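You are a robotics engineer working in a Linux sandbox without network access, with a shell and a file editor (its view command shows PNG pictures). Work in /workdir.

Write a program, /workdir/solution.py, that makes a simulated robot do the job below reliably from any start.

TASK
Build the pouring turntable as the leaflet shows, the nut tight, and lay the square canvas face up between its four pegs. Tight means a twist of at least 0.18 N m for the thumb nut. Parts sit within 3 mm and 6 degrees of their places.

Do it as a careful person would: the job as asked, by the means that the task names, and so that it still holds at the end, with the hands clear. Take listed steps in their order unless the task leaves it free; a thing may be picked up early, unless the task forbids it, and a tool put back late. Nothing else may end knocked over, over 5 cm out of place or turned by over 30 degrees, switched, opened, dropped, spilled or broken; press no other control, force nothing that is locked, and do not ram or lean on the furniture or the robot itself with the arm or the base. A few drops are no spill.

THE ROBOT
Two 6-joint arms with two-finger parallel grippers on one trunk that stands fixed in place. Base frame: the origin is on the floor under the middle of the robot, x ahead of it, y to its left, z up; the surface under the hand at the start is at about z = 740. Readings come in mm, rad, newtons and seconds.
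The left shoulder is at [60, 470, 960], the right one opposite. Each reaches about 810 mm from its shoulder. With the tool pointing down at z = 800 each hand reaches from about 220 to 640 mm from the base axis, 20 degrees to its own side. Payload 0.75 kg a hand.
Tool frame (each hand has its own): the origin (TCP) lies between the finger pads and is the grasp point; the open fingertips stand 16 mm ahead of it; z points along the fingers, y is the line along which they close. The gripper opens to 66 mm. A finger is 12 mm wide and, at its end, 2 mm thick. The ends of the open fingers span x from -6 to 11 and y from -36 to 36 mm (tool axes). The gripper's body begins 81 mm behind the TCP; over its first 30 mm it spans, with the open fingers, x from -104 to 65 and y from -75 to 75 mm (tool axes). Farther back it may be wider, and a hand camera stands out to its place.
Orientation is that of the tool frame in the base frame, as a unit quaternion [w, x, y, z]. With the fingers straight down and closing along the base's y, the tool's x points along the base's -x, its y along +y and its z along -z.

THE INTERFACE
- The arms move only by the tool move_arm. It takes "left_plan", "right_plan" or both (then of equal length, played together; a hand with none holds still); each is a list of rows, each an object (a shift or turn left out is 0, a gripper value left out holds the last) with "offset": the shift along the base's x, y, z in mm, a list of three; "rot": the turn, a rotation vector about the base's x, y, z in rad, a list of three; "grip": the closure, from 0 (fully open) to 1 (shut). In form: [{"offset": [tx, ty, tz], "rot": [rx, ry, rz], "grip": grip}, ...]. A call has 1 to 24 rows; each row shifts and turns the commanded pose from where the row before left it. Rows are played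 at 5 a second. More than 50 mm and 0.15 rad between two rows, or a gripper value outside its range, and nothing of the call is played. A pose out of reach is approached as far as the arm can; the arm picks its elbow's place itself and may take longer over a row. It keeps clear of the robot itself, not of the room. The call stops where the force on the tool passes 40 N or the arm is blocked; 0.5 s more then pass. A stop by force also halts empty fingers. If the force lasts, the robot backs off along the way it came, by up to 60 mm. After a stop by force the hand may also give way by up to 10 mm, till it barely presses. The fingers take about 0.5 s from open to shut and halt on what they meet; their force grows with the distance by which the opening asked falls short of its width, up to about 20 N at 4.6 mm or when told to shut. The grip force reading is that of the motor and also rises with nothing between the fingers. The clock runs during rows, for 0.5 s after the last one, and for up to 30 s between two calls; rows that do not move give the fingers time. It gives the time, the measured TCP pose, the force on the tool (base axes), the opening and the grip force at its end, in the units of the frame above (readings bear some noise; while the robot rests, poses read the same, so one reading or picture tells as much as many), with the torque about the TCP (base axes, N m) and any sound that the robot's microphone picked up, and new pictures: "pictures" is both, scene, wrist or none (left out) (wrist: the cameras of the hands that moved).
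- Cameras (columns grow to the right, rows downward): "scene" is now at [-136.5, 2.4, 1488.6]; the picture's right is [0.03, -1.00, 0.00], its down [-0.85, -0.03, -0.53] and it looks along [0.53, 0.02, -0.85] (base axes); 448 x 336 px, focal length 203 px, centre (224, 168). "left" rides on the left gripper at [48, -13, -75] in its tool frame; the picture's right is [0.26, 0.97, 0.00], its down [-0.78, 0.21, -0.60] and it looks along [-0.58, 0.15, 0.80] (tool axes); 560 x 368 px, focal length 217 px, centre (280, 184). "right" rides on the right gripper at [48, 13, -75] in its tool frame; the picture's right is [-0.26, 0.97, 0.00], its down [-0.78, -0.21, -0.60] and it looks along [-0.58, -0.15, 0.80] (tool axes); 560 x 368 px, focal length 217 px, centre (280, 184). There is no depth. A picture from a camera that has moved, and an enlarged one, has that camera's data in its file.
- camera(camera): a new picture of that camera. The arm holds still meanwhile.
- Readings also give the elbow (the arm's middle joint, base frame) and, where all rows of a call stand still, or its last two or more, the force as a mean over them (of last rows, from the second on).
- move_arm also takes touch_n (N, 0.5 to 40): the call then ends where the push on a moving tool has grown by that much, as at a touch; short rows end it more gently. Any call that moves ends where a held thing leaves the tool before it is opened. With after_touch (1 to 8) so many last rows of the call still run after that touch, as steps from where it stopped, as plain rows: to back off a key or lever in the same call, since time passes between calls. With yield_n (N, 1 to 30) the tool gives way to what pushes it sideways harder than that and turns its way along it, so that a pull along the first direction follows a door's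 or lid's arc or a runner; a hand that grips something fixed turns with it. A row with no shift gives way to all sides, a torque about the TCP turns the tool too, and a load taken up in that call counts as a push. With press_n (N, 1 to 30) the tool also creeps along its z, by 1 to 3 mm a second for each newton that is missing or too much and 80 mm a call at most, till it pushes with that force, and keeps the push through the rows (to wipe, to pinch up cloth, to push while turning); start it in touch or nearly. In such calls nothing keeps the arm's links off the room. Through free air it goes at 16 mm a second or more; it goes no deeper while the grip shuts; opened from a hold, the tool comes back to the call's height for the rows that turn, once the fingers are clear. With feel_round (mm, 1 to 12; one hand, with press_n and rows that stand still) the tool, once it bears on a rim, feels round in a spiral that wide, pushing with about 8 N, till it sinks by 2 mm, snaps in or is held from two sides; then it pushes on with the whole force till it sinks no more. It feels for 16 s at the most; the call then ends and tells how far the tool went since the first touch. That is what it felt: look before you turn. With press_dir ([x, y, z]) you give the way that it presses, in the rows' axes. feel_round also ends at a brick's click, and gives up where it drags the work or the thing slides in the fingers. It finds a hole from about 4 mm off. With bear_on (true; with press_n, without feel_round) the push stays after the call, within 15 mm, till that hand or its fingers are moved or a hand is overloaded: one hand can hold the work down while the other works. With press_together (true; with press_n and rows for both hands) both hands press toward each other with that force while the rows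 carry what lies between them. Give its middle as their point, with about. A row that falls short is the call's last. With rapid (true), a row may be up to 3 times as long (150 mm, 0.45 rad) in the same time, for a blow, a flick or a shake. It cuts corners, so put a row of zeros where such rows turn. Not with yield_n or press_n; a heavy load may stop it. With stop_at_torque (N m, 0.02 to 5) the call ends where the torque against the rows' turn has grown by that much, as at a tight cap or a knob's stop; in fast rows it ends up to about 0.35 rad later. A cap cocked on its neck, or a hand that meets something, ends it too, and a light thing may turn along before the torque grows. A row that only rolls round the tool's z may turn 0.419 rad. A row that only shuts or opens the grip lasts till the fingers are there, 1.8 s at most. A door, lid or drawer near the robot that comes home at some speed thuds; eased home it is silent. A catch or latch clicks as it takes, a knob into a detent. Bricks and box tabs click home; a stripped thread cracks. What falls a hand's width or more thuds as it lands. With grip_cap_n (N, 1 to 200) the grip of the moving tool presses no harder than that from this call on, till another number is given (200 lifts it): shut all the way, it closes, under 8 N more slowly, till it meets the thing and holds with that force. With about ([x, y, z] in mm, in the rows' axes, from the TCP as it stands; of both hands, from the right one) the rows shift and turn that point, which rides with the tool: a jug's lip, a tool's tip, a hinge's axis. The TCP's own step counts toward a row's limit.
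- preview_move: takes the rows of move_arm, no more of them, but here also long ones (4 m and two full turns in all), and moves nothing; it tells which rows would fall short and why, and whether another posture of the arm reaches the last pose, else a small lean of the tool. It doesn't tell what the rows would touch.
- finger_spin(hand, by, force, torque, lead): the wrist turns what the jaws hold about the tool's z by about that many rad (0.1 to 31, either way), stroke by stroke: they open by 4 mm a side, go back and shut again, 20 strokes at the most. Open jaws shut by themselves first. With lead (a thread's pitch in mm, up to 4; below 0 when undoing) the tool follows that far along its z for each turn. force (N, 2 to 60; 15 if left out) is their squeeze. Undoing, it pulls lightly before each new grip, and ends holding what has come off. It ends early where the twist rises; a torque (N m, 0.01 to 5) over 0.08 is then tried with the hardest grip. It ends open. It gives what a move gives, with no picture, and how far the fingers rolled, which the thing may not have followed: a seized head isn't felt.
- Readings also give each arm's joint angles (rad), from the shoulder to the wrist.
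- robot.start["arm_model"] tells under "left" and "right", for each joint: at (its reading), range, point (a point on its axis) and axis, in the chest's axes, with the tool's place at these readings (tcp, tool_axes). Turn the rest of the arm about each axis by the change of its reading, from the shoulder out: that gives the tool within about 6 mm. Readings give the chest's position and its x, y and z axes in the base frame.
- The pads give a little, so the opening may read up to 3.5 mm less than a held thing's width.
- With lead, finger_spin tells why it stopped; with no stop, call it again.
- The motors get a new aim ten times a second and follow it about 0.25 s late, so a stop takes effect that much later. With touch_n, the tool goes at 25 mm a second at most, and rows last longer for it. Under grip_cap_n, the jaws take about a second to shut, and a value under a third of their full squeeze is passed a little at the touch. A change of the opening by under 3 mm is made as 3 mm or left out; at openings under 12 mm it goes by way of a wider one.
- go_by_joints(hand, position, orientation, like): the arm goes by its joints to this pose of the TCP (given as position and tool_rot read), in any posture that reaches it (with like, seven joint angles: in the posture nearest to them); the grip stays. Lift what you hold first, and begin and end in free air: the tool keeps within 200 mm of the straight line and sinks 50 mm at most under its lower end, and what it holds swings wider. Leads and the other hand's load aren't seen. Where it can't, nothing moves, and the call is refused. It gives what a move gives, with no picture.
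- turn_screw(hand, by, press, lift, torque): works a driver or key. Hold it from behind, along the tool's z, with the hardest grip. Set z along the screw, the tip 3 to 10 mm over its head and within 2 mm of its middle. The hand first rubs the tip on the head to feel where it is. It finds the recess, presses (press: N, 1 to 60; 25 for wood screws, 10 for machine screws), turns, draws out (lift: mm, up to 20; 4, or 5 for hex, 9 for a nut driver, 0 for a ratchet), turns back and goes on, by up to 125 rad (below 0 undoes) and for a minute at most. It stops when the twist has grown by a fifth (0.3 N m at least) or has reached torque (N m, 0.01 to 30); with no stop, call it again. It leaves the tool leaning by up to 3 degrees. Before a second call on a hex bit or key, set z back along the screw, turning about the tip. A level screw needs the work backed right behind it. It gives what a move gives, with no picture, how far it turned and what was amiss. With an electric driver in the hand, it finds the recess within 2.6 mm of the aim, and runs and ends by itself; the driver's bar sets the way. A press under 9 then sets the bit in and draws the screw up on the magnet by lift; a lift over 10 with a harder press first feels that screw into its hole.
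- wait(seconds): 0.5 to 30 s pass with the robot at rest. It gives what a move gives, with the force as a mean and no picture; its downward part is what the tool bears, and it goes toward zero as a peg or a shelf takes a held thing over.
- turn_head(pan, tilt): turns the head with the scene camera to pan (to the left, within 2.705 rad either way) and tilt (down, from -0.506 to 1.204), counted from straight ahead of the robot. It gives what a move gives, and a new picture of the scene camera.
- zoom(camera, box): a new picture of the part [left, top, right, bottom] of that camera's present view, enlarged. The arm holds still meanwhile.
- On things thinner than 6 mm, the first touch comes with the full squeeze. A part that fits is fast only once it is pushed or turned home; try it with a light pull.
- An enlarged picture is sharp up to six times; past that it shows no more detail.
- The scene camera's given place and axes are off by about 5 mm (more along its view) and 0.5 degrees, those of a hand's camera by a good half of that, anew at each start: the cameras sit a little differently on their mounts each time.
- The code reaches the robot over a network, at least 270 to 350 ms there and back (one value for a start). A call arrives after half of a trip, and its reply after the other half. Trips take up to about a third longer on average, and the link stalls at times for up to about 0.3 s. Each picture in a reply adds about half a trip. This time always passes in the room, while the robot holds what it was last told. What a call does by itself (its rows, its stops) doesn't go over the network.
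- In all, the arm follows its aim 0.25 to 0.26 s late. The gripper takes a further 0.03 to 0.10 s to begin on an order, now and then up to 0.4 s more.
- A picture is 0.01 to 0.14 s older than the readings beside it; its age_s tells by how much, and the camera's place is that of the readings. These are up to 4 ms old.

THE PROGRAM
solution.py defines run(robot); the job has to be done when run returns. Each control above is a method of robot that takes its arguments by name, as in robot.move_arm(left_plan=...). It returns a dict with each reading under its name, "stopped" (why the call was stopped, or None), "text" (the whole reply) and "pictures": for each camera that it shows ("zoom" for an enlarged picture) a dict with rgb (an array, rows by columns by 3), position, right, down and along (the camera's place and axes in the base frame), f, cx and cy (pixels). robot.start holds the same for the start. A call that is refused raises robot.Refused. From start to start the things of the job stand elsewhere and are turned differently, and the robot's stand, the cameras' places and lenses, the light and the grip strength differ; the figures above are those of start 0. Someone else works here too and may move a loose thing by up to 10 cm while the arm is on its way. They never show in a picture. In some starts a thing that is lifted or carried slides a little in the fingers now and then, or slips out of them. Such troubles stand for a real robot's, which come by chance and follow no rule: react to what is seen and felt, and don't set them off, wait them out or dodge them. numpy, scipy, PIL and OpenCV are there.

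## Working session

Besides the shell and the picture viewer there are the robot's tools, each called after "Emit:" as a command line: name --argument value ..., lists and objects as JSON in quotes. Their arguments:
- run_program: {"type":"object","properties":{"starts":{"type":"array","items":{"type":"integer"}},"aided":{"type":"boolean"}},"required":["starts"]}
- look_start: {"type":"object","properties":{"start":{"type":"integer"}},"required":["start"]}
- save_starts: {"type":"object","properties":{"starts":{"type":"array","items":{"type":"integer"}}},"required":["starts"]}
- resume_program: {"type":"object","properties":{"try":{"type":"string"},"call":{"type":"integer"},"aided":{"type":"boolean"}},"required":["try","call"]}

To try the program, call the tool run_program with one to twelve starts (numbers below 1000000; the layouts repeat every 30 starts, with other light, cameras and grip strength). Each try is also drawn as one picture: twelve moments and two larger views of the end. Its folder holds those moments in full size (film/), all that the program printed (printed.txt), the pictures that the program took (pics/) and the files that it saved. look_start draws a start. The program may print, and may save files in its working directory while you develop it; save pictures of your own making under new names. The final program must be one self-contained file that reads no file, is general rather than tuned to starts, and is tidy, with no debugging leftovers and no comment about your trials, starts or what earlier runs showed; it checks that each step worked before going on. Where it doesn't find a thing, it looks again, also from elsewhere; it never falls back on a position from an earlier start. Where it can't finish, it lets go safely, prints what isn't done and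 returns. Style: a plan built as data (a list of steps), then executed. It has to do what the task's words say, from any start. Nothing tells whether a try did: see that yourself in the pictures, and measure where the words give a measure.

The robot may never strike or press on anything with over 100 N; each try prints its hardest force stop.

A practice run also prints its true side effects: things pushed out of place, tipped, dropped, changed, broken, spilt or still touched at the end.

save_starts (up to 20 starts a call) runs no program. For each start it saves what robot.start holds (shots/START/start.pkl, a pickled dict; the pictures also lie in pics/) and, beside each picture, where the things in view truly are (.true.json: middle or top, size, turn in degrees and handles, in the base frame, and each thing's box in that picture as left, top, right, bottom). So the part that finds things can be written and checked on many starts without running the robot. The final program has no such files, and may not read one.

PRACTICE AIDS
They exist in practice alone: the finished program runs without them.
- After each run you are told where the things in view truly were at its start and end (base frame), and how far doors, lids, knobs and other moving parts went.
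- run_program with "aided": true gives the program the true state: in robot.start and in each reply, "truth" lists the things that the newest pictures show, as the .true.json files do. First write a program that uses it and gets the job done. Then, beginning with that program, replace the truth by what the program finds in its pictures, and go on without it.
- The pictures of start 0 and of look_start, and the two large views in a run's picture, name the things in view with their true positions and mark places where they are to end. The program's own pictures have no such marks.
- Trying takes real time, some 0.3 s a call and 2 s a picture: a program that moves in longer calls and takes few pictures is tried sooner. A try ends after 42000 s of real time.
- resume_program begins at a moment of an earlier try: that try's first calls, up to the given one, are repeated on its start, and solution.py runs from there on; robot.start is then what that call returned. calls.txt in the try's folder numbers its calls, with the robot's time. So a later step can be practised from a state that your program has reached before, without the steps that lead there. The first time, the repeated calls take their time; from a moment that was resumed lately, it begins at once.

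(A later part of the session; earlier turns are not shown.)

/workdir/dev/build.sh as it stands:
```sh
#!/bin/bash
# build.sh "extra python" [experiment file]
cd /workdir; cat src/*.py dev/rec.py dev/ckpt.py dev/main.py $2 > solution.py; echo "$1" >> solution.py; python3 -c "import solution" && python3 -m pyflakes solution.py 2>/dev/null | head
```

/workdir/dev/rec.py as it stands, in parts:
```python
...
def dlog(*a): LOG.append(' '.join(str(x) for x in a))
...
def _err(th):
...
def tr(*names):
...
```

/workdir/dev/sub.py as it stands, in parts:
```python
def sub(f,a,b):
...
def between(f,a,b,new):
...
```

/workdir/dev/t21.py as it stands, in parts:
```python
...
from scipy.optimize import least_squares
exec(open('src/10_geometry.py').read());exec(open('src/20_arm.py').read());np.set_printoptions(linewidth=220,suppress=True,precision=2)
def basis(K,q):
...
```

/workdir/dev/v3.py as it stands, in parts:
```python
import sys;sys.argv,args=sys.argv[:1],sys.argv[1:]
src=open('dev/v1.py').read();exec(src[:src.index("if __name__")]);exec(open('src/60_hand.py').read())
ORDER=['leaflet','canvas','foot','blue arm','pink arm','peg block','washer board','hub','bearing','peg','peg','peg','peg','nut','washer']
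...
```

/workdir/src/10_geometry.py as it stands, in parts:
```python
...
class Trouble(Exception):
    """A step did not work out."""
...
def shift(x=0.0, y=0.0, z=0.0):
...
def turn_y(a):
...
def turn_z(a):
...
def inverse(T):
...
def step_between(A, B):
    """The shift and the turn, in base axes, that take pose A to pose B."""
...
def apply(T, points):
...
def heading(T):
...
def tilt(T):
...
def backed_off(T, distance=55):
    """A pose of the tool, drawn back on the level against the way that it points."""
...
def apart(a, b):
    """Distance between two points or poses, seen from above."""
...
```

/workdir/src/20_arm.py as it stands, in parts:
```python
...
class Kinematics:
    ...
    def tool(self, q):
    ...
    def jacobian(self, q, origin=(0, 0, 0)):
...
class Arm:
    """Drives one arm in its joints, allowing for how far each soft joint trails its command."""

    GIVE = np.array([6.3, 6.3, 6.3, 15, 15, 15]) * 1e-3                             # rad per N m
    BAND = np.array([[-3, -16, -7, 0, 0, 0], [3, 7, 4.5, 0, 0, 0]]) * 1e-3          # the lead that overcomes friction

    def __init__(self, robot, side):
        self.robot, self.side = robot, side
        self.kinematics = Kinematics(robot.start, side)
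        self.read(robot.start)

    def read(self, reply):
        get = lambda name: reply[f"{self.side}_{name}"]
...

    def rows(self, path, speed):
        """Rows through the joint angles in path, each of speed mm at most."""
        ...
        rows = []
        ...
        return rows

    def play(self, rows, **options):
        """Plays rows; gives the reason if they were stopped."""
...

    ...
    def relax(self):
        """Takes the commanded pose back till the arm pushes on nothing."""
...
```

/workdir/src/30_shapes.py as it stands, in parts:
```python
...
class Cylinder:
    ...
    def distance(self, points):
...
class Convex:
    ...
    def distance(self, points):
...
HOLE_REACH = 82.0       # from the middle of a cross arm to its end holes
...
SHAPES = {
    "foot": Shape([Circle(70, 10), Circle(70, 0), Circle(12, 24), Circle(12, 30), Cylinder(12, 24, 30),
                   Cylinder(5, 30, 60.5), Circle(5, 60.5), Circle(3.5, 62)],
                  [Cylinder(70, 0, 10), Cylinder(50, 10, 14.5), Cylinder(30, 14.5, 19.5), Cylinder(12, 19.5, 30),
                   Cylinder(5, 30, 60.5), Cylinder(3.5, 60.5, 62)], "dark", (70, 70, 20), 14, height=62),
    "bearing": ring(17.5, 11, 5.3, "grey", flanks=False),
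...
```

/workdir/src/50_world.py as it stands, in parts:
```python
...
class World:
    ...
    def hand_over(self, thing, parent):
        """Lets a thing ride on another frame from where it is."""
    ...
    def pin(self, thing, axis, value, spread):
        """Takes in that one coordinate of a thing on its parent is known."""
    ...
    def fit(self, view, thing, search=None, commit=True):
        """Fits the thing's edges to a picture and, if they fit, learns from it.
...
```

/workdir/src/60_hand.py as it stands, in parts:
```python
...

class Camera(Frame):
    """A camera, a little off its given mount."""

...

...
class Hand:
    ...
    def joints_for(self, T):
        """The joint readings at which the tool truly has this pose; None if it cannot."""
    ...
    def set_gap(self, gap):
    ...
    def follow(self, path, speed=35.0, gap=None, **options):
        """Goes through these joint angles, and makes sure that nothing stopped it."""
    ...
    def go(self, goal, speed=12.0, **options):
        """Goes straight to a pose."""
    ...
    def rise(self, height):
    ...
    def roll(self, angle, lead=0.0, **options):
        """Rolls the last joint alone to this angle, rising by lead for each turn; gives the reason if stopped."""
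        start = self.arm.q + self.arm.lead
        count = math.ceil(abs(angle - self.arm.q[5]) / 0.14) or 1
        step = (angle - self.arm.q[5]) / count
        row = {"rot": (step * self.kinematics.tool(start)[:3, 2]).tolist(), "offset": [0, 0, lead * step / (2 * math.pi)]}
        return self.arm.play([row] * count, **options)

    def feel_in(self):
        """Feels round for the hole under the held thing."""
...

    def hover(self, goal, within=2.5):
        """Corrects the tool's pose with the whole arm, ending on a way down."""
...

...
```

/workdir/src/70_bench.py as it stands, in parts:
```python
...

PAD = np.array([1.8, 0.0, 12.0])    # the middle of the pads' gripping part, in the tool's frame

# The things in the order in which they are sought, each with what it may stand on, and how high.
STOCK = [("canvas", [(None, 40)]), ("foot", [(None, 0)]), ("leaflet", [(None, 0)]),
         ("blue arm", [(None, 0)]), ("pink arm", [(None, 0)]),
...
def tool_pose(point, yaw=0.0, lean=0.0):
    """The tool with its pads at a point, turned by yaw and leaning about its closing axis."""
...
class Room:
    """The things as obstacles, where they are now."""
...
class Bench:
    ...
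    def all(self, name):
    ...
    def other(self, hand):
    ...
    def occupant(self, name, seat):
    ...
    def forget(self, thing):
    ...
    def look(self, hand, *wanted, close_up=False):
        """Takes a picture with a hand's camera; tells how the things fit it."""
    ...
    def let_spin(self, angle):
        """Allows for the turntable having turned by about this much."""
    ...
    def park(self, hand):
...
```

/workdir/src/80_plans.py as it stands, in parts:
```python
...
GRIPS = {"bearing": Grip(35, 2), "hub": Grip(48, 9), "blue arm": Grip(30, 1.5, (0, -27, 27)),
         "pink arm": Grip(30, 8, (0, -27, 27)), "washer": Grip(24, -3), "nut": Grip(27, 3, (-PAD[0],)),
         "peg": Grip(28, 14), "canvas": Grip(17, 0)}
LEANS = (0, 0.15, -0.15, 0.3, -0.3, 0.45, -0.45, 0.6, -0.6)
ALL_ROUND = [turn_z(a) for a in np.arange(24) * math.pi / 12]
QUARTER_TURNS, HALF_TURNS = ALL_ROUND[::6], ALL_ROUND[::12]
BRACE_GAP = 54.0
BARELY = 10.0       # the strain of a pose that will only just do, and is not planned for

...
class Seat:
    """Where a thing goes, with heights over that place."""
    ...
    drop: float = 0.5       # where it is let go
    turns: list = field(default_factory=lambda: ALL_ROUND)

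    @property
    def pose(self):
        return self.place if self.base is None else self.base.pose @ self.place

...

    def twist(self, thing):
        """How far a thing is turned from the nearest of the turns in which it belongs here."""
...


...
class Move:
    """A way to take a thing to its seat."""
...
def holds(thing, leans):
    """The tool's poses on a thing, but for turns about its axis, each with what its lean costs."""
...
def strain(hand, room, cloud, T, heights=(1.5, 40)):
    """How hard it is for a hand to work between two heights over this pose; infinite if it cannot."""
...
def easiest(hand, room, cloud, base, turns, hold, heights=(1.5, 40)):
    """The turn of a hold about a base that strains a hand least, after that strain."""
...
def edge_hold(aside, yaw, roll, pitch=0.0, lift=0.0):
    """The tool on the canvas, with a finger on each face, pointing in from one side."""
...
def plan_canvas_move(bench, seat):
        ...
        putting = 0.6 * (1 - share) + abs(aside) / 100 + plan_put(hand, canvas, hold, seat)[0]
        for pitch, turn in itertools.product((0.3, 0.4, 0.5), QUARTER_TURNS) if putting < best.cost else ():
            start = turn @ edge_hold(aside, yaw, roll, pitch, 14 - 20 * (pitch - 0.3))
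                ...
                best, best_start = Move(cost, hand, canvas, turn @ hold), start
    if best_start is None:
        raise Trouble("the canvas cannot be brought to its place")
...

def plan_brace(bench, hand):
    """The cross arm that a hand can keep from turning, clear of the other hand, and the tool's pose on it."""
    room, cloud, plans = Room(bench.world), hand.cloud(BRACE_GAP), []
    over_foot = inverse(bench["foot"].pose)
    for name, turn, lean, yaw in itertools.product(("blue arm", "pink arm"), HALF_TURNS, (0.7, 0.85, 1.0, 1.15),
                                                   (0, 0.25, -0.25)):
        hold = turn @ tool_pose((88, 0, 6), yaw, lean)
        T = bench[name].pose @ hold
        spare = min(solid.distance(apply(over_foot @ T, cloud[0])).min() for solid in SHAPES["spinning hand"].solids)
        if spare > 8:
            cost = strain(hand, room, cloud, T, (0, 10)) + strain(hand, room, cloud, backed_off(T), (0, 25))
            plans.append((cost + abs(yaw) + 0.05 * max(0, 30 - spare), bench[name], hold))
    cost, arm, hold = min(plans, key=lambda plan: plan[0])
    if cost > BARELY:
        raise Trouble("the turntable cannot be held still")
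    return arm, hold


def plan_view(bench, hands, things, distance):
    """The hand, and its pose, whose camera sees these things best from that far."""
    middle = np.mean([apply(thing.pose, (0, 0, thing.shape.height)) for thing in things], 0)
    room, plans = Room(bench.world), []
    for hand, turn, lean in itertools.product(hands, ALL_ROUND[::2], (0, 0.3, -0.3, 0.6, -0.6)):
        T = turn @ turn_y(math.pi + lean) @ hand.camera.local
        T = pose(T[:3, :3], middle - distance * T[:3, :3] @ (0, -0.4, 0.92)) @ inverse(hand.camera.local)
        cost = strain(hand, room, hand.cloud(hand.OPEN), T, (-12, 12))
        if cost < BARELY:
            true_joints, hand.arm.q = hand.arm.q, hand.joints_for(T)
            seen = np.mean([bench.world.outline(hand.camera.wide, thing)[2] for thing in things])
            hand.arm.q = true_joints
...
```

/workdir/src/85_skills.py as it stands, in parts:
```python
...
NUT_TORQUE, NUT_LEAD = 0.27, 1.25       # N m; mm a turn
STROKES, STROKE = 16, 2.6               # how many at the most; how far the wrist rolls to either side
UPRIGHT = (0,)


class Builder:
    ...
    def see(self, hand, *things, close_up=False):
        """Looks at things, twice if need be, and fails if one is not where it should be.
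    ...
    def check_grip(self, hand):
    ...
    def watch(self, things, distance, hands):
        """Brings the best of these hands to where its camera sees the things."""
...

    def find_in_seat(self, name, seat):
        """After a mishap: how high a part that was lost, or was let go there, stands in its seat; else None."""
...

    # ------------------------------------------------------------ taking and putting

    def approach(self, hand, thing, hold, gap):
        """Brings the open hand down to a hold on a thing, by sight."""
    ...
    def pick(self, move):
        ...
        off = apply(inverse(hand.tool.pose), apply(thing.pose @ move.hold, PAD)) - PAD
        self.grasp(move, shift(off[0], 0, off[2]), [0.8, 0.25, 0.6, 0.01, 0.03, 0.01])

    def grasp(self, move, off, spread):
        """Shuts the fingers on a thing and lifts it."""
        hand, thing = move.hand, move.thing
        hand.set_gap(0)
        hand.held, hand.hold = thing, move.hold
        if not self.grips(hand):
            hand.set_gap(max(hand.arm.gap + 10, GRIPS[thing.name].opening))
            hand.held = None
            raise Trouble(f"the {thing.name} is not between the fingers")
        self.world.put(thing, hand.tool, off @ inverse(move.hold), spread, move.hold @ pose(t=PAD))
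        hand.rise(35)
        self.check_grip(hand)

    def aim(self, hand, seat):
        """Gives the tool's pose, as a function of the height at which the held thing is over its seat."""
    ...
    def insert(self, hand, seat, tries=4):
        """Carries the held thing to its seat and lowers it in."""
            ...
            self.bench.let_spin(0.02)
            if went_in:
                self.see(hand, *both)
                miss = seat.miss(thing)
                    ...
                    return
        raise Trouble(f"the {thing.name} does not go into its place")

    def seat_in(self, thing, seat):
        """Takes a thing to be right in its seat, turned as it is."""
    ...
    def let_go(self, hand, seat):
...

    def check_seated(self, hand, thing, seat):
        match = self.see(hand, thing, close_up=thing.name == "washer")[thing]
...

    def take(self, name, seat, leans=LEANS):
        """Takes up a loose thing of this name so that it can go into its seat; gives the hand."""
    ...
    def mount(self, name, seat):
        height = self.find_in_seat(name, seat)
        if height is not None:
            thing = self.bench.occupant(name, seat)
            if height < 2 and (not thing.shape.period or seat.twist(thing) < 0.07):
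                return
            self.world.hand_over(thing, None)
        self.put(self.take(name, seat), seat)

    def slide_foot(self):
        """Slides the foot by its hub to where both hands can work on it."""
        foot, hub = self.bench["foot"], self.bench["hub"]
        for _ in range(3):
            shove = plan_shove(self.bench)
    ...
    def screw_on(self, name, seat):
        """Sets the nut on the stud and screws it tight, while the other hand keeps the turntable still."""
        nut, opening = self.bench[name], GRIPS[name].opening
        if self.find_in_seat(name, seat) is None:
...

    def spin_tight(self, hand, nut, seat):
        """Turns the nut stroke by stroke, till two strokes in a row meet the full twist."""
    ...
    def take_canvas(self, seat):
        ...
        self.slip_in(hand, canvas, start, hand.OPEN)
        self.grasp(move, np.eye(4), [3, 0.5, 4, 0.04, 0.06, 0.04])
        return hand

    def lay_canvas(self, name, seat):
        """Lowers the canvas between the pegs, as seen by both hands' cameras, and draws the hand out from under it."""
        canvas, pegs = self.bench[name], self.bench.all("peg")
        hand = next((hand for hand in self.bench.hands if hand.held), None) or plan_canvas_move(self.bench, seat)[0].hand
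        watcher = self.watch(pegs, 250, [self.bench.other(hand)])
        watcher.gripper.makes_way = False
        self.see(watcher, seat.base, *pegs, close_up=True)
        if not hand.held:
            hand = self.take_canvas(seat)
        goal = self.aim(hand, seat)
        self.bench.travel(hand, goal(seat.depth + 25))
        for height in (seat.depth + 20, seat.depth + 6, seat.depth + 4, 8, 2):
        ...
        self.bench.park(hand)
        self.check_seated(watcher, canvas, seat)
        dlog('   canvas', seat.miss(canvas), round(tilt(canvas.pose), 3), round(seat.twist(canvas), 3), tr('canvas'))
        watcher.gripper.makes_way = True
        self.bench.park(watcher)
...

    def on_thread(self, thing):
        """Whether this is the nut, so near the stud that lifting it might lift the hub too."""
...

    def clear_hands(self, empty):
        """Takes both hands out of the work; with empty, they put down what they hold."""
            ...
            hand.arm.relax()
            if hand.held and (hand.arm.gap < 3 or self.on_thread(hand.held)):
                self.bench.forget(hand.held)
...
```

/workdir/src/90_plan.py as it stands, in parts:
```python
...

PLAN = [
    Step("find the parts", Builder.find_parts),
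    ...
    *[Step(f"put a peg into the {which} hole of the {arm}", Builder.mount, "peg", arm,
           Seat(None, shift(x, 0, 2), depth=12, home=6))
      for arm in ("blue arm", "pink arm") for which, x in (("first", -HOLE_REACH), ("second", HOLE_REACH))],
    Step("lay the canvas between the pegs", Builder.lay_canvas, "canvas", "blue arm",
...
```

```bash
cd /workdir && cat > /tmp/ed.py <<'E'
exec(open('/workdir/dev/sub.py').read())
# --- arm
sub('20_arm.py','''# the lead that overcomes friction
''','''# the lead that overcomes friction
    SAG, SAG_AT = 5.4, (0, 0, -126)     # the weight that the motors leave to the joints' springs, and where on the tool
''')
between('20_arm.py','    def rows(self, path, speed):','    def play(self','''    def lead_for(self, q, force, at):
        """The lead with which the arm pushes with this force at a point of the tool."""
        return self.GIVE * (np.asarray(force) / 1000 @ self.kinematics.jacobian(q, apply(self.kinematics.tool(q), at))[:3])

    def command(self, q):
        """The pose to command for these joint angles."""
        return self.kinematics.tool(q + self.lead_for(q, (0, 0, self.SAG), self.SAG_AT))

    def rows(self, path, speed):
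        """Rows through the joint angles in path, each of speed mm at most."""
        rows = []
        for a, b in itertools.pairwise(path):
            count, excess = 0, max(np.abs(b - a).max() / 0.1, 1)
            while excess >= 1:
                count = math.ceil(max(count, 1) * excess)
                steps = np.array([step_between(*pair)
                                  for pair in itertools.pairwise(map(self.command, np.linspace(a, b, count + 1)))])
                excess = (np.linalg.norm(steps.reshape(-1, 2, 3), axis=2) / (speed, 0.12)).max() - 0.15
            rows += [{"offset": step[:3].tolist(), "rot": step[3:].tolist()} for step in steps]
        return rows

''')
# --- hand
sub('60_hand.py','''        start = self.arm.q + self.arm.lead
''','''        axis = self.arm.command(self.arm.q + self.arm.lead)[:3, 2]
''')
sub('60_hand.py','''        row = {"rot": (step * self.kinematics.tool(start)[:3, 2]).tolist(), "offset": [0, 0, lead * step / (2 * math.pi)]}''',
'''        row = {"rot": (step * axis).tolist(), "offset": [0, 0, lead * step / (2 * math.pi)]}''')
sub('60_hand.py','''    def hover(self''','''    def push(self, goal, force):
        """Goes to a pose, pushes there with this force and eases off; gives how far it stayed above the pose."""
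        q = self.joints_for(goal)
        if q is None:
            raise Trouble(f"the {self.side} hand cannot push there")
        self.follow([q] + [q + self.arm.lead_for(q, force, PAD)] * 5, speed=4)
        short = self.tool.pose[2, 3] - goal[2, 3]
        dlog('   push', step_between(goal, self.tool.pose)[:3], self.arm.force)
        self.arm.relax()
        return short

    def hover(self''')
sub('70_bench.py','''PAD = np.array([1.8, 0.0, 12.0])    # the middle of the pads' gripping part, in the tool's frame

''','')
sub('60_hand.py','''class Camera(Frame):''','''PAD = np.array([1.8, 0.0, 12.0])    # the middle of the pads' gripping part, in the tool's frame


class Camera(Frame):''')
# --- plans
sub('80_plans.py','''    turns: list = field(default_factory=lambda: ALL_ROUND)
''','''    turns: list = field(default_factory=lambda: ALL_ROUND)
    push: float = 0.0       # the force that a tight fit takes
    give: np.ndarray = field(default_factory=pose)      # how the seat gives way under that push
''')
between('80_plans.py','        for pitch, turn in itertools.product((0.3, 0.4, 0.5)','    if best_start is None','''        for pitch, turn in itertools.product((0.05, 0.3, 0.4, 0.5), QUARTER_TURNS) if putting < best.cost else ():
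            start = turn @ edge_hold(aside, yaw, roll, pitch, min(45 * pitch, 20 - 20 * pitch))
            poses = (canvas.pose @ start, backed_off(canvas.pose @ start))
            cost = putting + 2 * pitch + sum(strain(hand, room, cloud, T, (0, 40)) for T in poses)
            if cost < best.cost and hand.joints_for(shift(z=CANVAS_LIFT) @ canvas.pose @ turn @ hold) is not None:
                best, best_start = Move(cost, hand, canvas, turn @ hold), start
''')
sub('80_plans.py','BRACE_GAP = 54.0\n','BRACE_GAP, CANVAS_LIFT = 54.0, 55.0\n')
between('80_plans.py','def plan_brace','def plan_view','''def plan_brace(bench, hand):
    """How a hand keeps the turntable from turning, clear of the other hand: the cost, the cross arm and the hold on it."""
    room, cloud, plans = Room(bench.world), hand.cloud(BRACE_GAP), [(math.inf, None, None)]
    over_foot = inverse(bench["foot"].pose)
    for name, turn, lean, yaw in itertools.product(("blue arm", "pink arm"), HALF_TURNS, (0.7, 0.8, 0.9, 1.0, 1.15),
                                                   (0, 0.25, -0.25)):
        hold = turn @ tool_pose((88, 0, 6), yaw, lean)
        T = bench[name].pose @ hold
        spare = min(solid.distance(apply(over_foot @ T, cloud[0])).min() for solid in SHAPES["spinning hand"].solids)
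        if spare > 8:
            plans.append((strain(hand, room, cloud, T) + abs(yaw) + 0.05 * max(0, 30 - spare), bench[name], hold))
    return min(plans, key=lambda plan: plan[0])


def plan_tightening(bench):
    """Shares out the work on the nut: the move of the hand that turns it, and the brace of the other."""
    nut, plans = bench["nut"], []
    (_, hold), = holds(nut, UPRIGHT)
    for hand in bench.hands:
        turning, turn = easiest(hand, Room(bench.world), hand.cloud(GRIPS["nut"].opening), nut.pose, ALL_ROUND, hold)
        bracing, *brace = plan_brace(bench, bench.other(hand))
        plans.append((Move(turning + bracing, hand, nut, turn @ hold), brace))
    move, brace = min(plans, key=lambda plan: plan[0].cost)
    if math.isinf(move.cost):
        raise Trouble("the turntable cannot be held still")
    return move, brace


''')
sub('80_plans.py','LEANS = (0, 0.15','UPRIGHT, LEANS = (0,), (0, 0.15')
sub('85_skills.py','UPRIGHT = (0,)\n','')
sub('85_skills.py','STROKES, STROKE = 16, 2.6 ','STROKES, STROKE = 40, 2.6 ')
# --- skills
between('85_skills.py','    def find_in_seat','    # ------------------------------------------------------------ taking','''    def gauge(self, hand, thing, seat, yaws):
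        """How high a thing stands in its seat, by a close look at it; None if it is not there."""
        keyed, middle = bool(thing.shape.period), shift(z=thing.shape.face[2] / 2)
        spread = [0.3, 0.3, 2, 0.02, 0.02, 0.05 * keyed]
        guesses = [seat.place @ shift(z=z) @ turn_z(yaw) for z in np.arange(0, seat.depth + 2, 3) for yaw in yaws]
        self.world.put(thing, seat.base, guesses[0], [3, 3, 5, 0.03, 0.03, 0.1 * keyed], middle)
        try:
            self.see(hand, seat.base)
            self.bench.look(hand, thing, close_up=True)
        finally:
            self.bench.forget(thing)
        scores = []
        for guess in guesses:
            self.world.put(thing, seat.base, guess, spread, middle)
            match = self.world.fit(self.bench.view, thing, spread, commit=False)
            scores.append(match.score * bool(match))
        if max(scores) < 0.45:
            dlog('   gauge', thing.name, np.array(scores[:12]), 'NONE', tr(thing.name))
            self.bench.forget(thing)
            return None
        self.world.put(thing, seat.base, guesses[np.argmax(scores)], spread, middle)
        self.world.fit(self.bench.view, thing, spread)
        dlog('   gauge', thing.name, np.array(scores[:12]), seat.miss(thing), _err(thing))
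        return seat.miss(thing)[2]

    def find_in_seat(self, name, seat):
        """After a mishap: how high a part that was lost, or was let go there, stands in its seat; else None."""
        suspects = [thing for thing in self.bench.all(name) if not thing.known or apart(thing.pose, seat.pose) < 10]
        thing = max(suspects, key=lambda thing: thing.known, default=None)
        if thing is None or any(hand.held for hand in self.bench.hands):
            return None
        self.world.put(thing, seat.base, seat.place, np.zeros(6))
        try:
            hand = self.watch([thing], 110 + thing.shape.radius, self.bench.hands)
        finally:
            self.bench.forget(thing)
        return self.gauge(hand, thing, seat, np.arange(0, thing.shape.period, 0.1) if thing.shape.period else [0])

''')
between('85_skills.py','        self.grasp(move, shift(off[0]','    def aim(','''        self.grasp(move, shift(off[0], 0, off[2]), [0.8, 0.25, 0.6, 0.01, 0.03, 0.01])
        hand.rise(35)
        self.check_grip(hand)

    def grasp(self, move, off, spread, askew=0):
        """Shuts the fingers on a thing; askew is how much wider than itself it may at first hold them."""
        hand, thing = move.hand, move.thing
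        hand.set_gap(0)
        if not -5 < hand.arm.gap - GRIPS[thing.name].width < 2 + askew:
            hand.set_gap(max(hand.arm.gap + 10, GRIPS[thing.name].opening))
            raise Trouble(f"the {thing.name} is not between the fingers")
        hand.held, hand.hold = thing, move.hold
        self.world.put(thing, hand.tool, off @ inverse(move.hold), spread, move.hold @ pose(t=PAD))

''')
between('85_skills.py','''            if went_in:
                self.see(hand, *both)''','''        raise Trouble(f"the {thing.name} does not go''','''            if went_in and seat.push:
                if self.push_home(hand, seat, goal(0), seat.push) < seat.depth - 3:
                    return
            elif went_in:
                self.see(hand, *both)
                miss = seat.miss(thing)
                dlog('   miss', miss)
                if miss[2] < seat.home + 0.5 and math.hypot(*miss[:2]) < 3:
                    return
''')
sub('85_skills.py','''    def seat_in(self''','''    def push_home(self, hand, seat, goal, force):
        """Pushes a part into a tight seat, following the seat as it gives; gives how far it stays out."""
        given = seat.pose @ seat.give
        self.bench.let_spin(0.05)
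        return hand.push(given @ inverse(seat.pose) @ goal, -force * given[:3, 2])

    def seat_in(self''')
between('85_skills.py','    def check_seated','    def take(self','''    def is_down(self, hand, thing, seat):
        """Whether a part lies right down in its seat."""
        height = self.gauge(hand, thing, seat, [heading(inverse(seat.pose) @ thing.pose) * bool(thing.shape.period)])
        if height is not None and height < 2:
            self.world.pin(thing, 2, seat.place[2, 3], 0.15)
            return True
        return False

    def put(self, hand, seat):
        """Puts the held thing into its seat, and checks from above that it lies there."""
        thing = hand.held
        self.insert(hand, seat)
        self.let_go(hand, seat)
        hand.rise(seat.depth + 25)
        if seat.base is None:
            self.see(hand, thing)
        elif not self.is_down(hand, thing, seat):
            self.press_down(thing, seat)

    def press_down(self, thing, seat):
        """Pushes down a part that hangs in its seat, with a fingertip on either side of its middle."""
        dlog('press down')
        self.seat_in(thing, seat)
        room, gap, over = Room(self.world), 16, shift(z=seat.depth + 4)
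        hold = tool_pose((0, 0, thing.shape.face[2] + 4))
        _, turn, hand = min((easiest(hand, room, hand.cloud(gap), seat.pose @ over, ALL_ROUND, hold) + (hand,)
                             for hand in self.bench.hands), key=lambda plan: plan[0])
        self.approach(hand, seat.base, seat.place @ over @ turn @ hold, gap)
        if seat.push:
            self.push_home(hand, seat, seat.pose @ turn @ hold, 1.3 * seat.push)
        else:
            hand.feel_in()
            self.bench.let_spin(0.05)
        hand.rise(seat.depth + 25)
        hand.set_gap(40)
        if not self.is_down(hand, thing, seat):
            raise Trouble(f"the {thing.name} is not right down")

''')
between('85_skills.py','''        if height is not None:
            thing = self.bench.occupant(name, seat)''','    def slide_foot','''        thing = self.bench.occupant(name, seat)
        if height is None:
            self.put(self.take(name, seat), seat)
        elif height > 2 and thing.shape.period:
            self.world.hand_over(thing, None)
            self.put(self.take(name, seat), seat)
        elif height > 2:
            self.press_down(thing, seat)

''')
between('85_skills.py','        nut, opening = self.bench[name]','    def spin_tight','''        nut = self.bench[name]
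        if self.find_in_seat(name, seat) is None:
            hand, start = self.take(name, seat, UPRIGHT), seat.place @ shift(z=seat.depth - 1)
            self.insert(hand, Seat(seat.base, start, depth=3, home=2.8, drop=-1), tries=1)
            self.let_go(hand, Seat(seat.base, start))
            hand.rise(35)
        move, (arm, hold) = plan_tightening(self.bench)
        hand, helper = move.hand, self.bench.other(move.hand)
        dlog('tighten', hand.side, round(move.cost, 2))
        self.approach(helper, arm, hold, BRACE_GAP)
        helper.set_gap(GRIPS[arm.name].width + 8)
        helper.gripper.makes_way = False
        self.approach(hand, nut, move.hold, GRIPS[name].opening)
        self.spin_tight(hand, nut, seat)
        hand.rise(35)
        if not self.is_down(hand, nut, seat):
            raise Trouble("the nut is not right down")
        helper.gripper.makes_way = True
        helper.arm.relax()
        helper.set_gap(BRACE_GAP)
        self.bench.park(hand)
        helper.rise(40)
        self.bench.park(helper)

''')
sub('85_skills.py','''        self.grasp(move, np.eye(4), [3, 0.5, 4, 0.04, 0.06, 0.04])
''','''        level = shift(z=CANVAS_LIFT) @ canvas.pose @ move.hold
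        self.grasp(move, np.eye(4), [3, 0.5, 4, 0.04, 0.06, 0.04], askew=15)
        hand.go(level, speed=6)
        self.check_grip(hand)
''')
sub('85_skills.py','''        canvas, pegs = self.bench[name], self.bench.all("peg")
''','''        canvas, pegs = self.bench[name], self.bench.all("peg")
        height = self.find_in_seat(name, seat)
        if height is not None and height < 2 and seat.twist(canvas) < 0.07:
            return
        if height is not None:
            self.world.hand_over(canvas, None)
        if not canvas.known:
            raise Trouble("no canvas is to be found")
''')
between('85_skills.py','        self.check_seated(watcher, canvas, seat)','        watcher.gripper.makes_way = True','''        if not self.is_down(watcher, canvas, seat) or seat.twist(canvas) > 0.07:
            raise Trouble("the canvas is not right down")
        dlog('   canvas', seat.miss(canvas), round(tilt(canvas.pose), 3), round(seat.twist(canvas), 3), tr('canvas'))
''')
between('85_skills.py','    def on_thread','    def clear_hands','''    def is_caught(self, thing):
        """Whether this is the nut on its stud or a peg in its hole, so that lifting it might lift the turntable."""
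        x, y, z = apply(inverse(self.bench["hub"].pose), thing.pose[:3, 3])
        return (thing.name == "nut" and math.hypot(x, y) < 4 and z < SHAPES["hub"].height + 3.5
                or thing.name == "peg" and abs(math.hypot(x, y) - HOLE_REACH) < 7 and 15 < z < 36)

''')
sub('85_skills.py','self.on_thread(hand.held)','self.is_caught(hand.held)')
sub('90_plan.py','''           Seat(None, shift(x, 0, 2), depth=12, home=6))
      for arm in ("blue arm", "pink arm") for which, x in (("first", -HOLE_REACH), ("second", HOLE_REACH))],''',
'''           Seat(None, end @ shift(HOLE_REACH, 0, 2), depth=12, home=6.5, push=22, give=TIPPING))
      for arm in ("blue arm", "pink arm") for which, end in zip(("first", "second"), HALF_TURNS[::-1])],''')
sub('90_plan.py','''PLAN = [''','''# A push on a cross arm's end tips the hub on its spindle; this is that motion, seen from the end hole.
TIPPING = shift(-70, 0, -21) @ turn_y(0.095) @ shift(70, 0, 21)

PLAN = [''')
E
python3 /tmp/ed.py && dev/build.sh "RESUME=('034_start3',539)"
```

```text
(no output)
```

Emit:
resume_program --try "034_start3" --call 539 --aided true

```text
start 3: the program ran to its end; ended at 1345 s after 215 calls; force stops 0; side effects: none; picture: runs/037_start3/film.png
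truly, at the start (base frame, mm): spindle foot middle [507.0, 0.0, 771.0], turned -178.0 degrees; thrust bearing middle [593.0, 180.0, 745.0], turned -141.0 degrees; turntable hub middle [275.0, 92.0, 765.0], turned -22.0 degrees; blue cross arm middle [312.0, -251.0, 747.0], turned 91.0 degrees; pink cross arm middle [253.0, -190.0, 747.0], turned -88.0 degrees; steel washer middle [561.0, -141.0, 757.0], turned -122.0 degrees; canvas peg middle [388.0, -108.0, 763.0], turned -90.0 degrees; canvas peg middle [388.0, -163.0, 763.0], turned -90.0 degrees; canvas peg middle [388.0, -218.0, 763.0], turned -90.0 degrees; canvas peg middle [508.0, -278.0, 759.0], turned 54.0 degrees; square blank canvas middle [419.0, 258.0, 788.0], turned -79.0 degrees; thumb nut middle [548.0, -204.0, 753.0], turned -61.0 degrees; canvas stand block middle [419.0, 258.0, 760.0], turned -79.0 degrees; peg block middle [388.0, -190.0, 748.0], turned -90.0 degrees; washer board middle [545.0, -167.0, 748.0], turned -122.0 degrees; leaflet middle [759.0, 111.0, 873.0], turned -87.0 degrees
truly, at the end (base frame, mm): spindle foot middle [345.0, 9.0, 771.0], turned -176.0 degrees; turntable hub middle [346.0, 9.0, 806.0], turned 41.0 degrees; blue cross arm middle [344.0, 10.0, 816.0], turned -154.0 degrees; pink cross arm middle [344.0, 10.0, 816.0], turned 116.0 degrees; canvas peg middle [308.0, 83.0, 830.0], turned -109.0 degrees; canvas peg middle [418.0, 46.0, 830.0], turned -34.0 degrees; canvas peg middle [380.0, -64.0, 830.0], turned -5.0 degrees; canvas peg middle [271.0, -26.0, 830.0], turned 51.0 degrees; square blank canvas middle [345.0, 10.0, 844.0], turned -64.0 degrees; canvas stand block middle [419.0, 258.0, 760.0], turned -79.0 degrees; peg block middle [387.0, -194.0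, 748.0], turned -90.0 degrees; washer board middle [545.0, -167.0, 748.0], turned -122.0 degrees
Trying to put a peg into the second hole of the blue arm: the peg is not where it should be.
The turntable is built and the canvas lies on it.
cpu 15
```

```bash
cd /workdir; grep -v "^#.*pic" runs/037_start3/log.txt | sed 's/ peg:.*//' | cut -c1-200
```

```text
== put a peg into the first hole of the blue arm peg
move peg right 1.72 lean 0.45
   lower 3 | 13.0 e0.3 F4 | 11.0 e0.9 F3 | 8.7 e1.0 F2 | 7.2 e0.7 F3 | 5.6 e1.2 F6 | 3.7 e2.7 F8
   push [-1.43  1.08 -1.29] [ 7.  10.8 32.7]
   gauge peg [0.61 0.61 0.61 0.   0.  ] [-0.67  0.01  0.24] (-6.1,4.3,0.2)
== put a peg into the second hole of the blue arm peg
move peg right 0.56 lean 0.0
!! TROUBLE the peg is not where it should be
== recover
  merit 0.76
  discover peg [ 501. -273.  740.] (-6.7,4.7,-0.0)
== put a peg into the second hole of the blue arm peg
move peg right 0.01 lean 0.0
   lower 3 | 12.9 e0.5 F2 | 10.9 e0.9 F2 | 8.5 e0.6 F4 | 7.1 e1.2 F6 | 3.7 e1.9 F6 | 2.0 e2.5 F8
   push [-0.13 -0.16 -1.35] [-3.8 -5.4 29. ]
   gauge peg [0.64 0.63 0.63 0.49 0.  ] [-0.1   0.05 -0.21] (-7.9,3.4,0.8)
== put a peg into the first hole of the pink arm peg
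move peg right 1.51 lean 0.3
   lower 3 | 16.0 e1.0 F3 | 12.7 e0.7 F3 | 10.8 e0.3 F3 | 10.0 e0.7 F4 | 8.4 e1.2 F4 | 7.0 e0.7 F3 | 4.7 e1.1 F7 | 2.6 e1.9 F8
   push [-0.46 -0.19 -1.48] [ 0.7  5.3 30.7]
   gauge peg [0.66 0.66 0.66 0.   0.  ] [-0.57  0.01  0.27] (-7.3,4.3,0.8)
== put a peg into the second hole of the pink arm peg
move peg right 0.64 lean 0.0
   lower 3 | 15.0 e1.8 F2 | 11.1 e0.5 F1 | 10.1 e0.1 F4 | 9.1 e0.6 F4 | 6.5 e0.7 F5 | 4.1 e1.2 F7 | 2.5 e2.1 F10
   push [-0.23  0.05 -1.08] [ 0.2 -1.8 28. ]
   gauge peg [0.68 0.68 0.68 0.34 0.  ] [ 0.2  -0.12 -0.13] (-7.1,3.9,0.4)
== lay the canvas between the pegs canvas
canvas left 2.7 [48. 68. 22.] [-0.   -0.96 -0.3 ]
   canvas [-3.93  3.02 42.23] 0.033 0.022 [ 3.9 -2.1 -9.4] canvas:[348, 11, 886] y-63 t2
   canvas [-0.72 -2.05 32.15] 0.012 0.0 [-0.2 -2.   0.9] canvas:[343, 13, 876] y-64 t1
   canvas [-1.44 -1.04 19.23] 0.01 0.003 [-2.   3.3  4.6] canvas:[344, 12, 863] y-64 t1
   canvas [ 3.06  0.49 15.29] 0.011 0.007 [-0.7  3.3  4.3] canvas:[342, 10, 859] y-64 t1
   canvas [-1.06 -0.97  6.26] 0.009 0.004 [ 1.4 -3.4  0.3] canvas:[344, 12, 850] y-64 t0
   canvas [-0.46  0.28  1.18] 0.005 0.005 [-3.6  2.9  6.9] canvas:[345, 11, 844] y-64 t0
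   gauge canvas [0.85 0.85 0.84 0.84 0.54 0.52] [-0.16 -0.03 -0.05] (-7.5,5.2,-0.3)
   canvas [-0.16 -0.02 -0.  ] 0.007 0.0 canvas:[345, 10, 844] y-64 t0
```

```bash
cd /workdir && sed -i 's/push=22/push=18/' src/90_plan.py && dev/build.sh "" && cat > dev/sum.sh <<'E'
#!/bin/bash
# sum.sh run : steps with troubles
for d in /workdir/runs/$1_start*; do echo "## $(basename $d): strokes $(grep -c '   stroke' $d/log.txt), press downs $(grep -c '^press down' $d/log.txt), felt $(grep -c '   felt' $d/log.txt)"
awk '/^== / && !/recover/{s=substr($0,4,40)} /^#[0-9]+/{c=$1} /TROUBLE|Error/{print "  " c " [" s "] " $0} /STOPPED/ && !/sank|twist|torque/{print "  " substr($0,1,110)} /^(relay|drag|shove)/{print "  " c " " $0}' $d/log.txt | cut -c1-190 | uniq | head -${2:-14}; done
E
chmod +x dev/sum.sh
```

```text
(no output)
```

Emit:
run_program --starts '[0,1,2,5]' --aided true

```text
start 0: the program ran to its end; ended at 1406 s after 855 calls; force stops 0; side effects: none; picture: runs/038_start0/film.png
truly, at the start (base frame, mm): spindle foot middle [435.0, 88.0, 771.0], turned 36.0 degrees; thrust bearing middle [267.0, 98.0, 745.0], turned -167.0 degrees; turntable hub middle [245.0, 301.0, 765.0], turned -17.0 degrees; blue cross arm middle [273.0, -108.0, 747.0], turned 87.0 degrees; steel washer middle [459.0, -136.0, 757.0], turned -75.0 degrees; canvas peg middle [363.0, -133.0, 763.0], turned -101.0 degrees; canvas peg middle [353.0, -187.0, 763.0], turned -101.0 degrees; canvas peg middle [343.0, -241.0, 763.0], turned -101.0 degrees; canvas peg middle [333.0, -295.0, 763.0], turned -101.0 degrees; square blank canvas middle [424.0, 327.0, 788.0], turned -82.0 degrees; thumb nut middle [474.0, -189.0, 753.0], turned -75.0 degrees; peg block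 middle [348.0, -214.0, 748.0], turned -101.0 degrees; washer board middle [467.0, -165.0, 748.0], turned -75.0 degrees; canvas stand block middle [424.0, 327.0, 760.0], turned -82.0 degrees
truly, at the end (base frame, mm): spindle foot middle [402.0, 3.0, 771.0], turned 35.0 degrees; turntable hub middle [402.0, 4.0, 806.0], turned 16.0 degrees; blue cross arm middle [402.0, 4.0, 816.0], turned -155.0 degrees; pink cross arm middle [403.0, 5.0, 816.0], turned 115.0 degrees; canvas peg middle [368.0, 79.0, 830.0], turned 156.0 degrees; canvas peg middle [328.0, -31.0, 830.0], turned -124.0 degrees; canvas peg middle [437.0, -70.0, 830.0], turned -105.0 degrees; canvas peg middle [477.0, 39.0, 831.0], turned 106.0 degrees; square blank canvas middle [401.0, 5.0, 844.0], turned -65.0 degrees; canvas stand block middle [424.0, 327.0, 760.0], turned -82.0 degrees; peg block middle [345.0, -214.0, 748.0], turned -101.0 degrees; washer board middle [467.0, -166.0, 748.0], turned -73.0 degrees
The turntable is built and the canvas lies on it.
cpu 41

start 1: the program ran to its end; ended at 1646 s after 916 calls; force stops 0; side effects: none; picture: runs/038_start1/film.png
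truly, at the start (base frame, mm): spindle foot middle [344.0, -26.0, 771.0], turned -52.0 degrees; thrust bearing middle [523.0, -56.0, 745.0], turned -89.0 degrees; turntable hub middle [344.0, 352.0, 765.0], turned -14.0 degrees; blue cross arm middle [320.0, -379.0, 747.0], turned -89.0 degrees; pink cross arm middle [247.0, -329.0, 747.0], turned -87.0 degrees; steel washer middle [555.0, -243.0, 757.0], turned -82.0 degrees; canvas peg middle [385.0, -186.0, 763.0], turned -86.0 degrees; canvas peg middle [388.0, -240.0, 763.0], turned -86.0 degrees; canvas peg middle [392.0, -295.0, 763.0], turned -86.0 degrees; canvas peg middle [396.0, -350.0, 763.0], turned -86.0 degrees; square blank canvas middle [337.0, 189.0, 788.0], turned -84.0 degrees; thumb nut middle [563.0, -297.0, 753.0], turned -82.0 degrees; peg block middle [390.0, -268.0, 748.0], turned -86.0 degrees; canvas stand block middle [337.0, 189.0, 760.0], turned -84.0 degrees; washer board middle [559.0, -273.0, 748.0], turned -82.0 degrees; leaflet middle [664.0, 65.0, 873.0], turned -91.0 degrees
truly, at the end (base frame, mm): spindle foot middle [350.0, -34.0, 771.0], turned -48.0 degrees; thrust bearing middle [350.0, -35.0, 775.0], turned 28.0 degrees; turntable hub middle [350.0, -34.0, 806.0], turned 79.0 degrees; blue cross arm middle [350.0, -34.0, 816.0], turned 99.0 degrees; pink cross arm middle [350.0, -34.0, 816.0], turned -172.0 degrees; steel washer middle [349.0, -35.0, 824.0], turned -85.0 degrees; canvas peg middle [269.0, -45.0, 830.0], turned -136.0 degrees; canvas peg middle [363.0, -116.0, 830.0], turned -78.0 degrees; canvas peg middle [338.0, 46.0, 830.0], turned 147.0 degrees; canvas peg middle [432.0, -23.0, 830.0], turned 163.0 degrees; square blank canvas middle [351.0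, -35.0, 844.0], turned -81.0 degrees; thumb nut middle [350.0, -34.0, 830.0], turned 99.0 degrees; canvas stand block middle [337.0, 189.0, 760.0], turned -84.0 degrees; peg block middle [388.0, -269.0, 748.0], turned -86.0 degrees; leaflet middle [664.0, 65.0, 873.0], turned -91.0 degrees; washer board middle [559.0, -273.0, 748.0], turned -82.0 degrees
Trying to put the blue arm on the stud: the blue arm is not where it should be.
Trying to screw the thumb nut tight: the nut is not where it should be.
Trying to screw the thumb nut tight: no nut is to be found.
Trying to screw the thumb nut tight: the nut is not where it should be.
Trying to lay the canvas between the pegs: the canvas is not right down.
The turntable is built and the canvas lies on it.
cpu 53

start 2: the program ran to its end; ended at 1465 s after 762 calls; force stops 0; side effects: none; picture: runs/038_start2/film.png
truly, at the start (base frame, mm): spindle foot middle [515.0, 95.0, 771.0], turned -102.0 degrees; thrust bearing middle [390.0, 299.0, 745.0], turned 8.0 degrees; turntable hub middle [310.0, 244.0, 765.0], turned -131.0 degrees; blue cross arm middle [369.0, -142.0, 747.0], turned -90.0 degrees; pink cross arm middle [296.0, -191.0, 747.0], turned -92.0 degrees; steel washer middle [610.0, -69.0, 757.0], turned -101.0 degrees; canvas peg middle [456.0, -74.0, 763.0], turned -96.0 degrees; canvas peg middle [450.0, -129.0, 763.0], turned -96.0 degrees; canvas peg middle [444.0, -183.0, 763.0], turned -96.0 degrees; canvas peg middle [456.0, -376.0, 759.0], turned -152.0 degrees; square blank canvas middle [520.0, 285.0, 788.0], turned -96.0 degrees; thumb nut middle [599.0, -123.0, 753.0], turned -101.0 degrees; peg block middle [447.0, -156.0, 748.0], turned -96.0 degrees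; canvas stand block middle [520.0, 285.0, 760.0], turned -96.0 degrees; washer board middle [604.0, -98.0, 748.0], turned -101.0 degrees
truly, at the end (base frame, mm): spindle foot middle [294.0, 49.0, 771.0], turned -101.0 degrees; turntable hub middle [294.0, 49.0, 806.0], turned -174.0 degrees; blue cross arm middle [295.0, 49.0, 816.0], turned 17.0 degrees; pink cross arm middle [295.0, 49.0, 816.0], turned 108.0 degrees; canvas peg middle [456.0, -74.0, 763.0], turned -96.0 degrees; canvas peg middle [450.0, -129.0, 763.0], turned -96.0 degrees; canvas peg middle [444.0, -183.0, 763.0], turned -96.0 degrees; canvas peg middle [253.0, -126.0, 759.0], turned -124.0 degrees; square blank canvas middle [520.0, 285.0, 788.0], turned -96.0 degrees; thumb nut middle [294.0, 49.0, 830.0], turned 29.0 degrees; canvas stand block middle [520.0, 285.0, 760.0], turned -96.0 degrees; peg block middle [447.0, -156.0, 748.0], turned -96.0 degrees
Trying to screw the thumb nut tight: the nut is not right down.
Trying to screw the thumb nut tight: no nut is to be found.
Trying to screw the thumb nut tight: no nut is to be found.
Trying to screw the thumb nut tight: the nut is not where it should be.
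Trying to screw the thumb nut tight: the nut is not where it should be.
Trying to screw the thumb nut tight: the nut is not where it should be.
Not done: screw the thumb nut tight; put a peg into the first hole of the blue arm; put a peg into the second hole of the blue arm; put a peg into the first hole of the pink arm; put a peg into the second hole of the pink arm; lay the canvas between the pegs
cpu 48

start 5: the program ran to its end; ended at 1246 s after 734 calls; force stops 0; side effects: none; picture: runs/038_start5/film.png
truly, at the start (base frame, mm): spindle foot middle [354.0, 31.0, 771.0], turned -78.0 degrees; thrust bearing middle [236.0, 296.0, 745.0], turned 44.0 degrees; turntable hub middle [216.0, 142.0, 765.0], turned -173.0 degrees; blue cross arm middle [262.0, -210.0, 747.0], turned 89.0 degrees; steel washer middle [497.0, -104.0, 757.0], turned -92.0 degrees; canvas peg middle [362.0, -115.0, 763.0], turned -103.0 degrees; canvas peg middle [349.0, -168.0, 763.0], turned -103.0 degrees; canvas peg middle [337.0, -222.0, 763.0], turned -103.0 degrees; canvas peg middle [324.0, -275.0, 763.0], turned -103.0 degrees; square blank canvas middle [391.0, 306.0, 788.0], turned -104.0 degrees; thumb nut middle [495.0, -159.0, 753.0], turned -92.0 degrees; peg block middle [343.0, -195.0, 748.0], turned -103.0 degrees; washer board middle [496.0, -134.0, 748.0], turned -92.0 degrees
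truly, at the end (base frame, mm): spindle foot middle [322.0, 39.0, 771.0], turned -77.0 degrees; thrust bearing middle [322.0, 39.0, 775.0], turned -172.0 degrees; turntable hub middle [322.0, 39.0, 806.0], turned -174.0 degrees; blue cross arm middle [323.0, 39.0, 816.0], turned -155.0 degrees; pink cross arm middle [323.0, 39.0, 816.0], turned -65.0 degrees; canvas peg middle [357.0, -36.0, 830.0], turned -47.0 degrees; canvas peg middle [248.0, 4.0, 830.0], turned -77.0 degrees; canvas peg middle [288.0, 113.0, 830.0], turned -5.0 degrees; canvas peg middle [397.0, 73.0, 830.0], turned 102.0 degrees; square blank canvas middle [323.0, 39.0, 844.0], turned -156.0 degrees; canvas stand block middle [391.0, 306.0, 760.0], turned -104.0 degrees; peg block middle [339.0, -197.0, 748.0], turned -102.0 degrees; washer board middle [496.0, -134.0, 748.0], turned -92.0 degrees
The turntable is built and the canvas lies on it.
cpu 38
```

```bash
cd /workdir; dev/sum.sh 038
```

```text
## 038_start0: strokes 21, press downs 0, felt 1
  #96 shove left [-56.08 -98.64   0.  ]
  #113 shove left [-24.43 -14.18   0.  ]
  #130 shove left [-23.8  -13.95   0.  ]
  #183 drag right [61.47  0.    0.  ]
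  #624 STOPPED stopped in row 9 (left hand): the held thing left the tool; the commanded pose is now the measure
  #640 STOPPED stopped in row 11 (left hand): the held thing left the tool; the commanded pose is now the measur
## 038_start1: strokes 23, press downs 0, felt 2
  #112 [put the blue arm on the stud blue arm] !! TROUBLE the blue arm is not where it should be
  #528 STOPPED stopped in row 17 (left hand): the held thing left the tool; the commanded pose is now the measur
  #533 [screw the thumb nut tight nut] !! TROUBLE the nut is not where it should be
  #547 [screw the thumb nut tight nut] !! TROUBLE no nut is to be found
  #622 STOPPED stopped in row 11 (left hand): the held thing left the tool; the commanded pose is now the measur
  #629 [screw the thumb nut tight nut] !! TROUBLE the nut is not where it should be
  #688 STOPPED stopped in row 7 (left hand): the held thing left the tool; the commanded pose is now the measure
  #905 [lay the canvas between the pegs canvas] !! TROUBLE the canvas is not right down
## 038_start2: strokes 22, press downs 0, felt 1
  #112 shove left [-224.99  -50.93    0.  ]
  #237 relay right [350. -90.]
  #572 STOPPED stopped in row 8 (left hand): the held thing left the tool; the commanded pose is now the measure
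  #580 STOPPED stopped in row 10 (left hand): the held thing left the tool; the commanded pose is now the measur
  #585 [screw the thumb nut tight nut] !! TROUBLE the nut is not right down
  #599 [screw the thumb nut tight nut] !! TROUBLE no nut is to be found
  #643 [screw the thumb nut tight nut] !! TROUBLE no nut is to be found
  #689 [screw the thumb nut tight nut] !! TROUBLE the nut is not where it should be
  #721 [screw the thumb nut tight nut] !! TROUBLE the nut is not where it should be
  #743 [screw the thumb nut tight nut] !! TROUBLE the nut is not where it should be
## 038_start5: strokes 18, press downs 1, felt 2
  #89 shove left [-50.41   0.31   0.  ]
  #144 drag right [67.17  0.    0.  ]
  #508 STOPPED stopped in row 12 (left hand): the held thing left the tool; the commanded pose is now the measur
```

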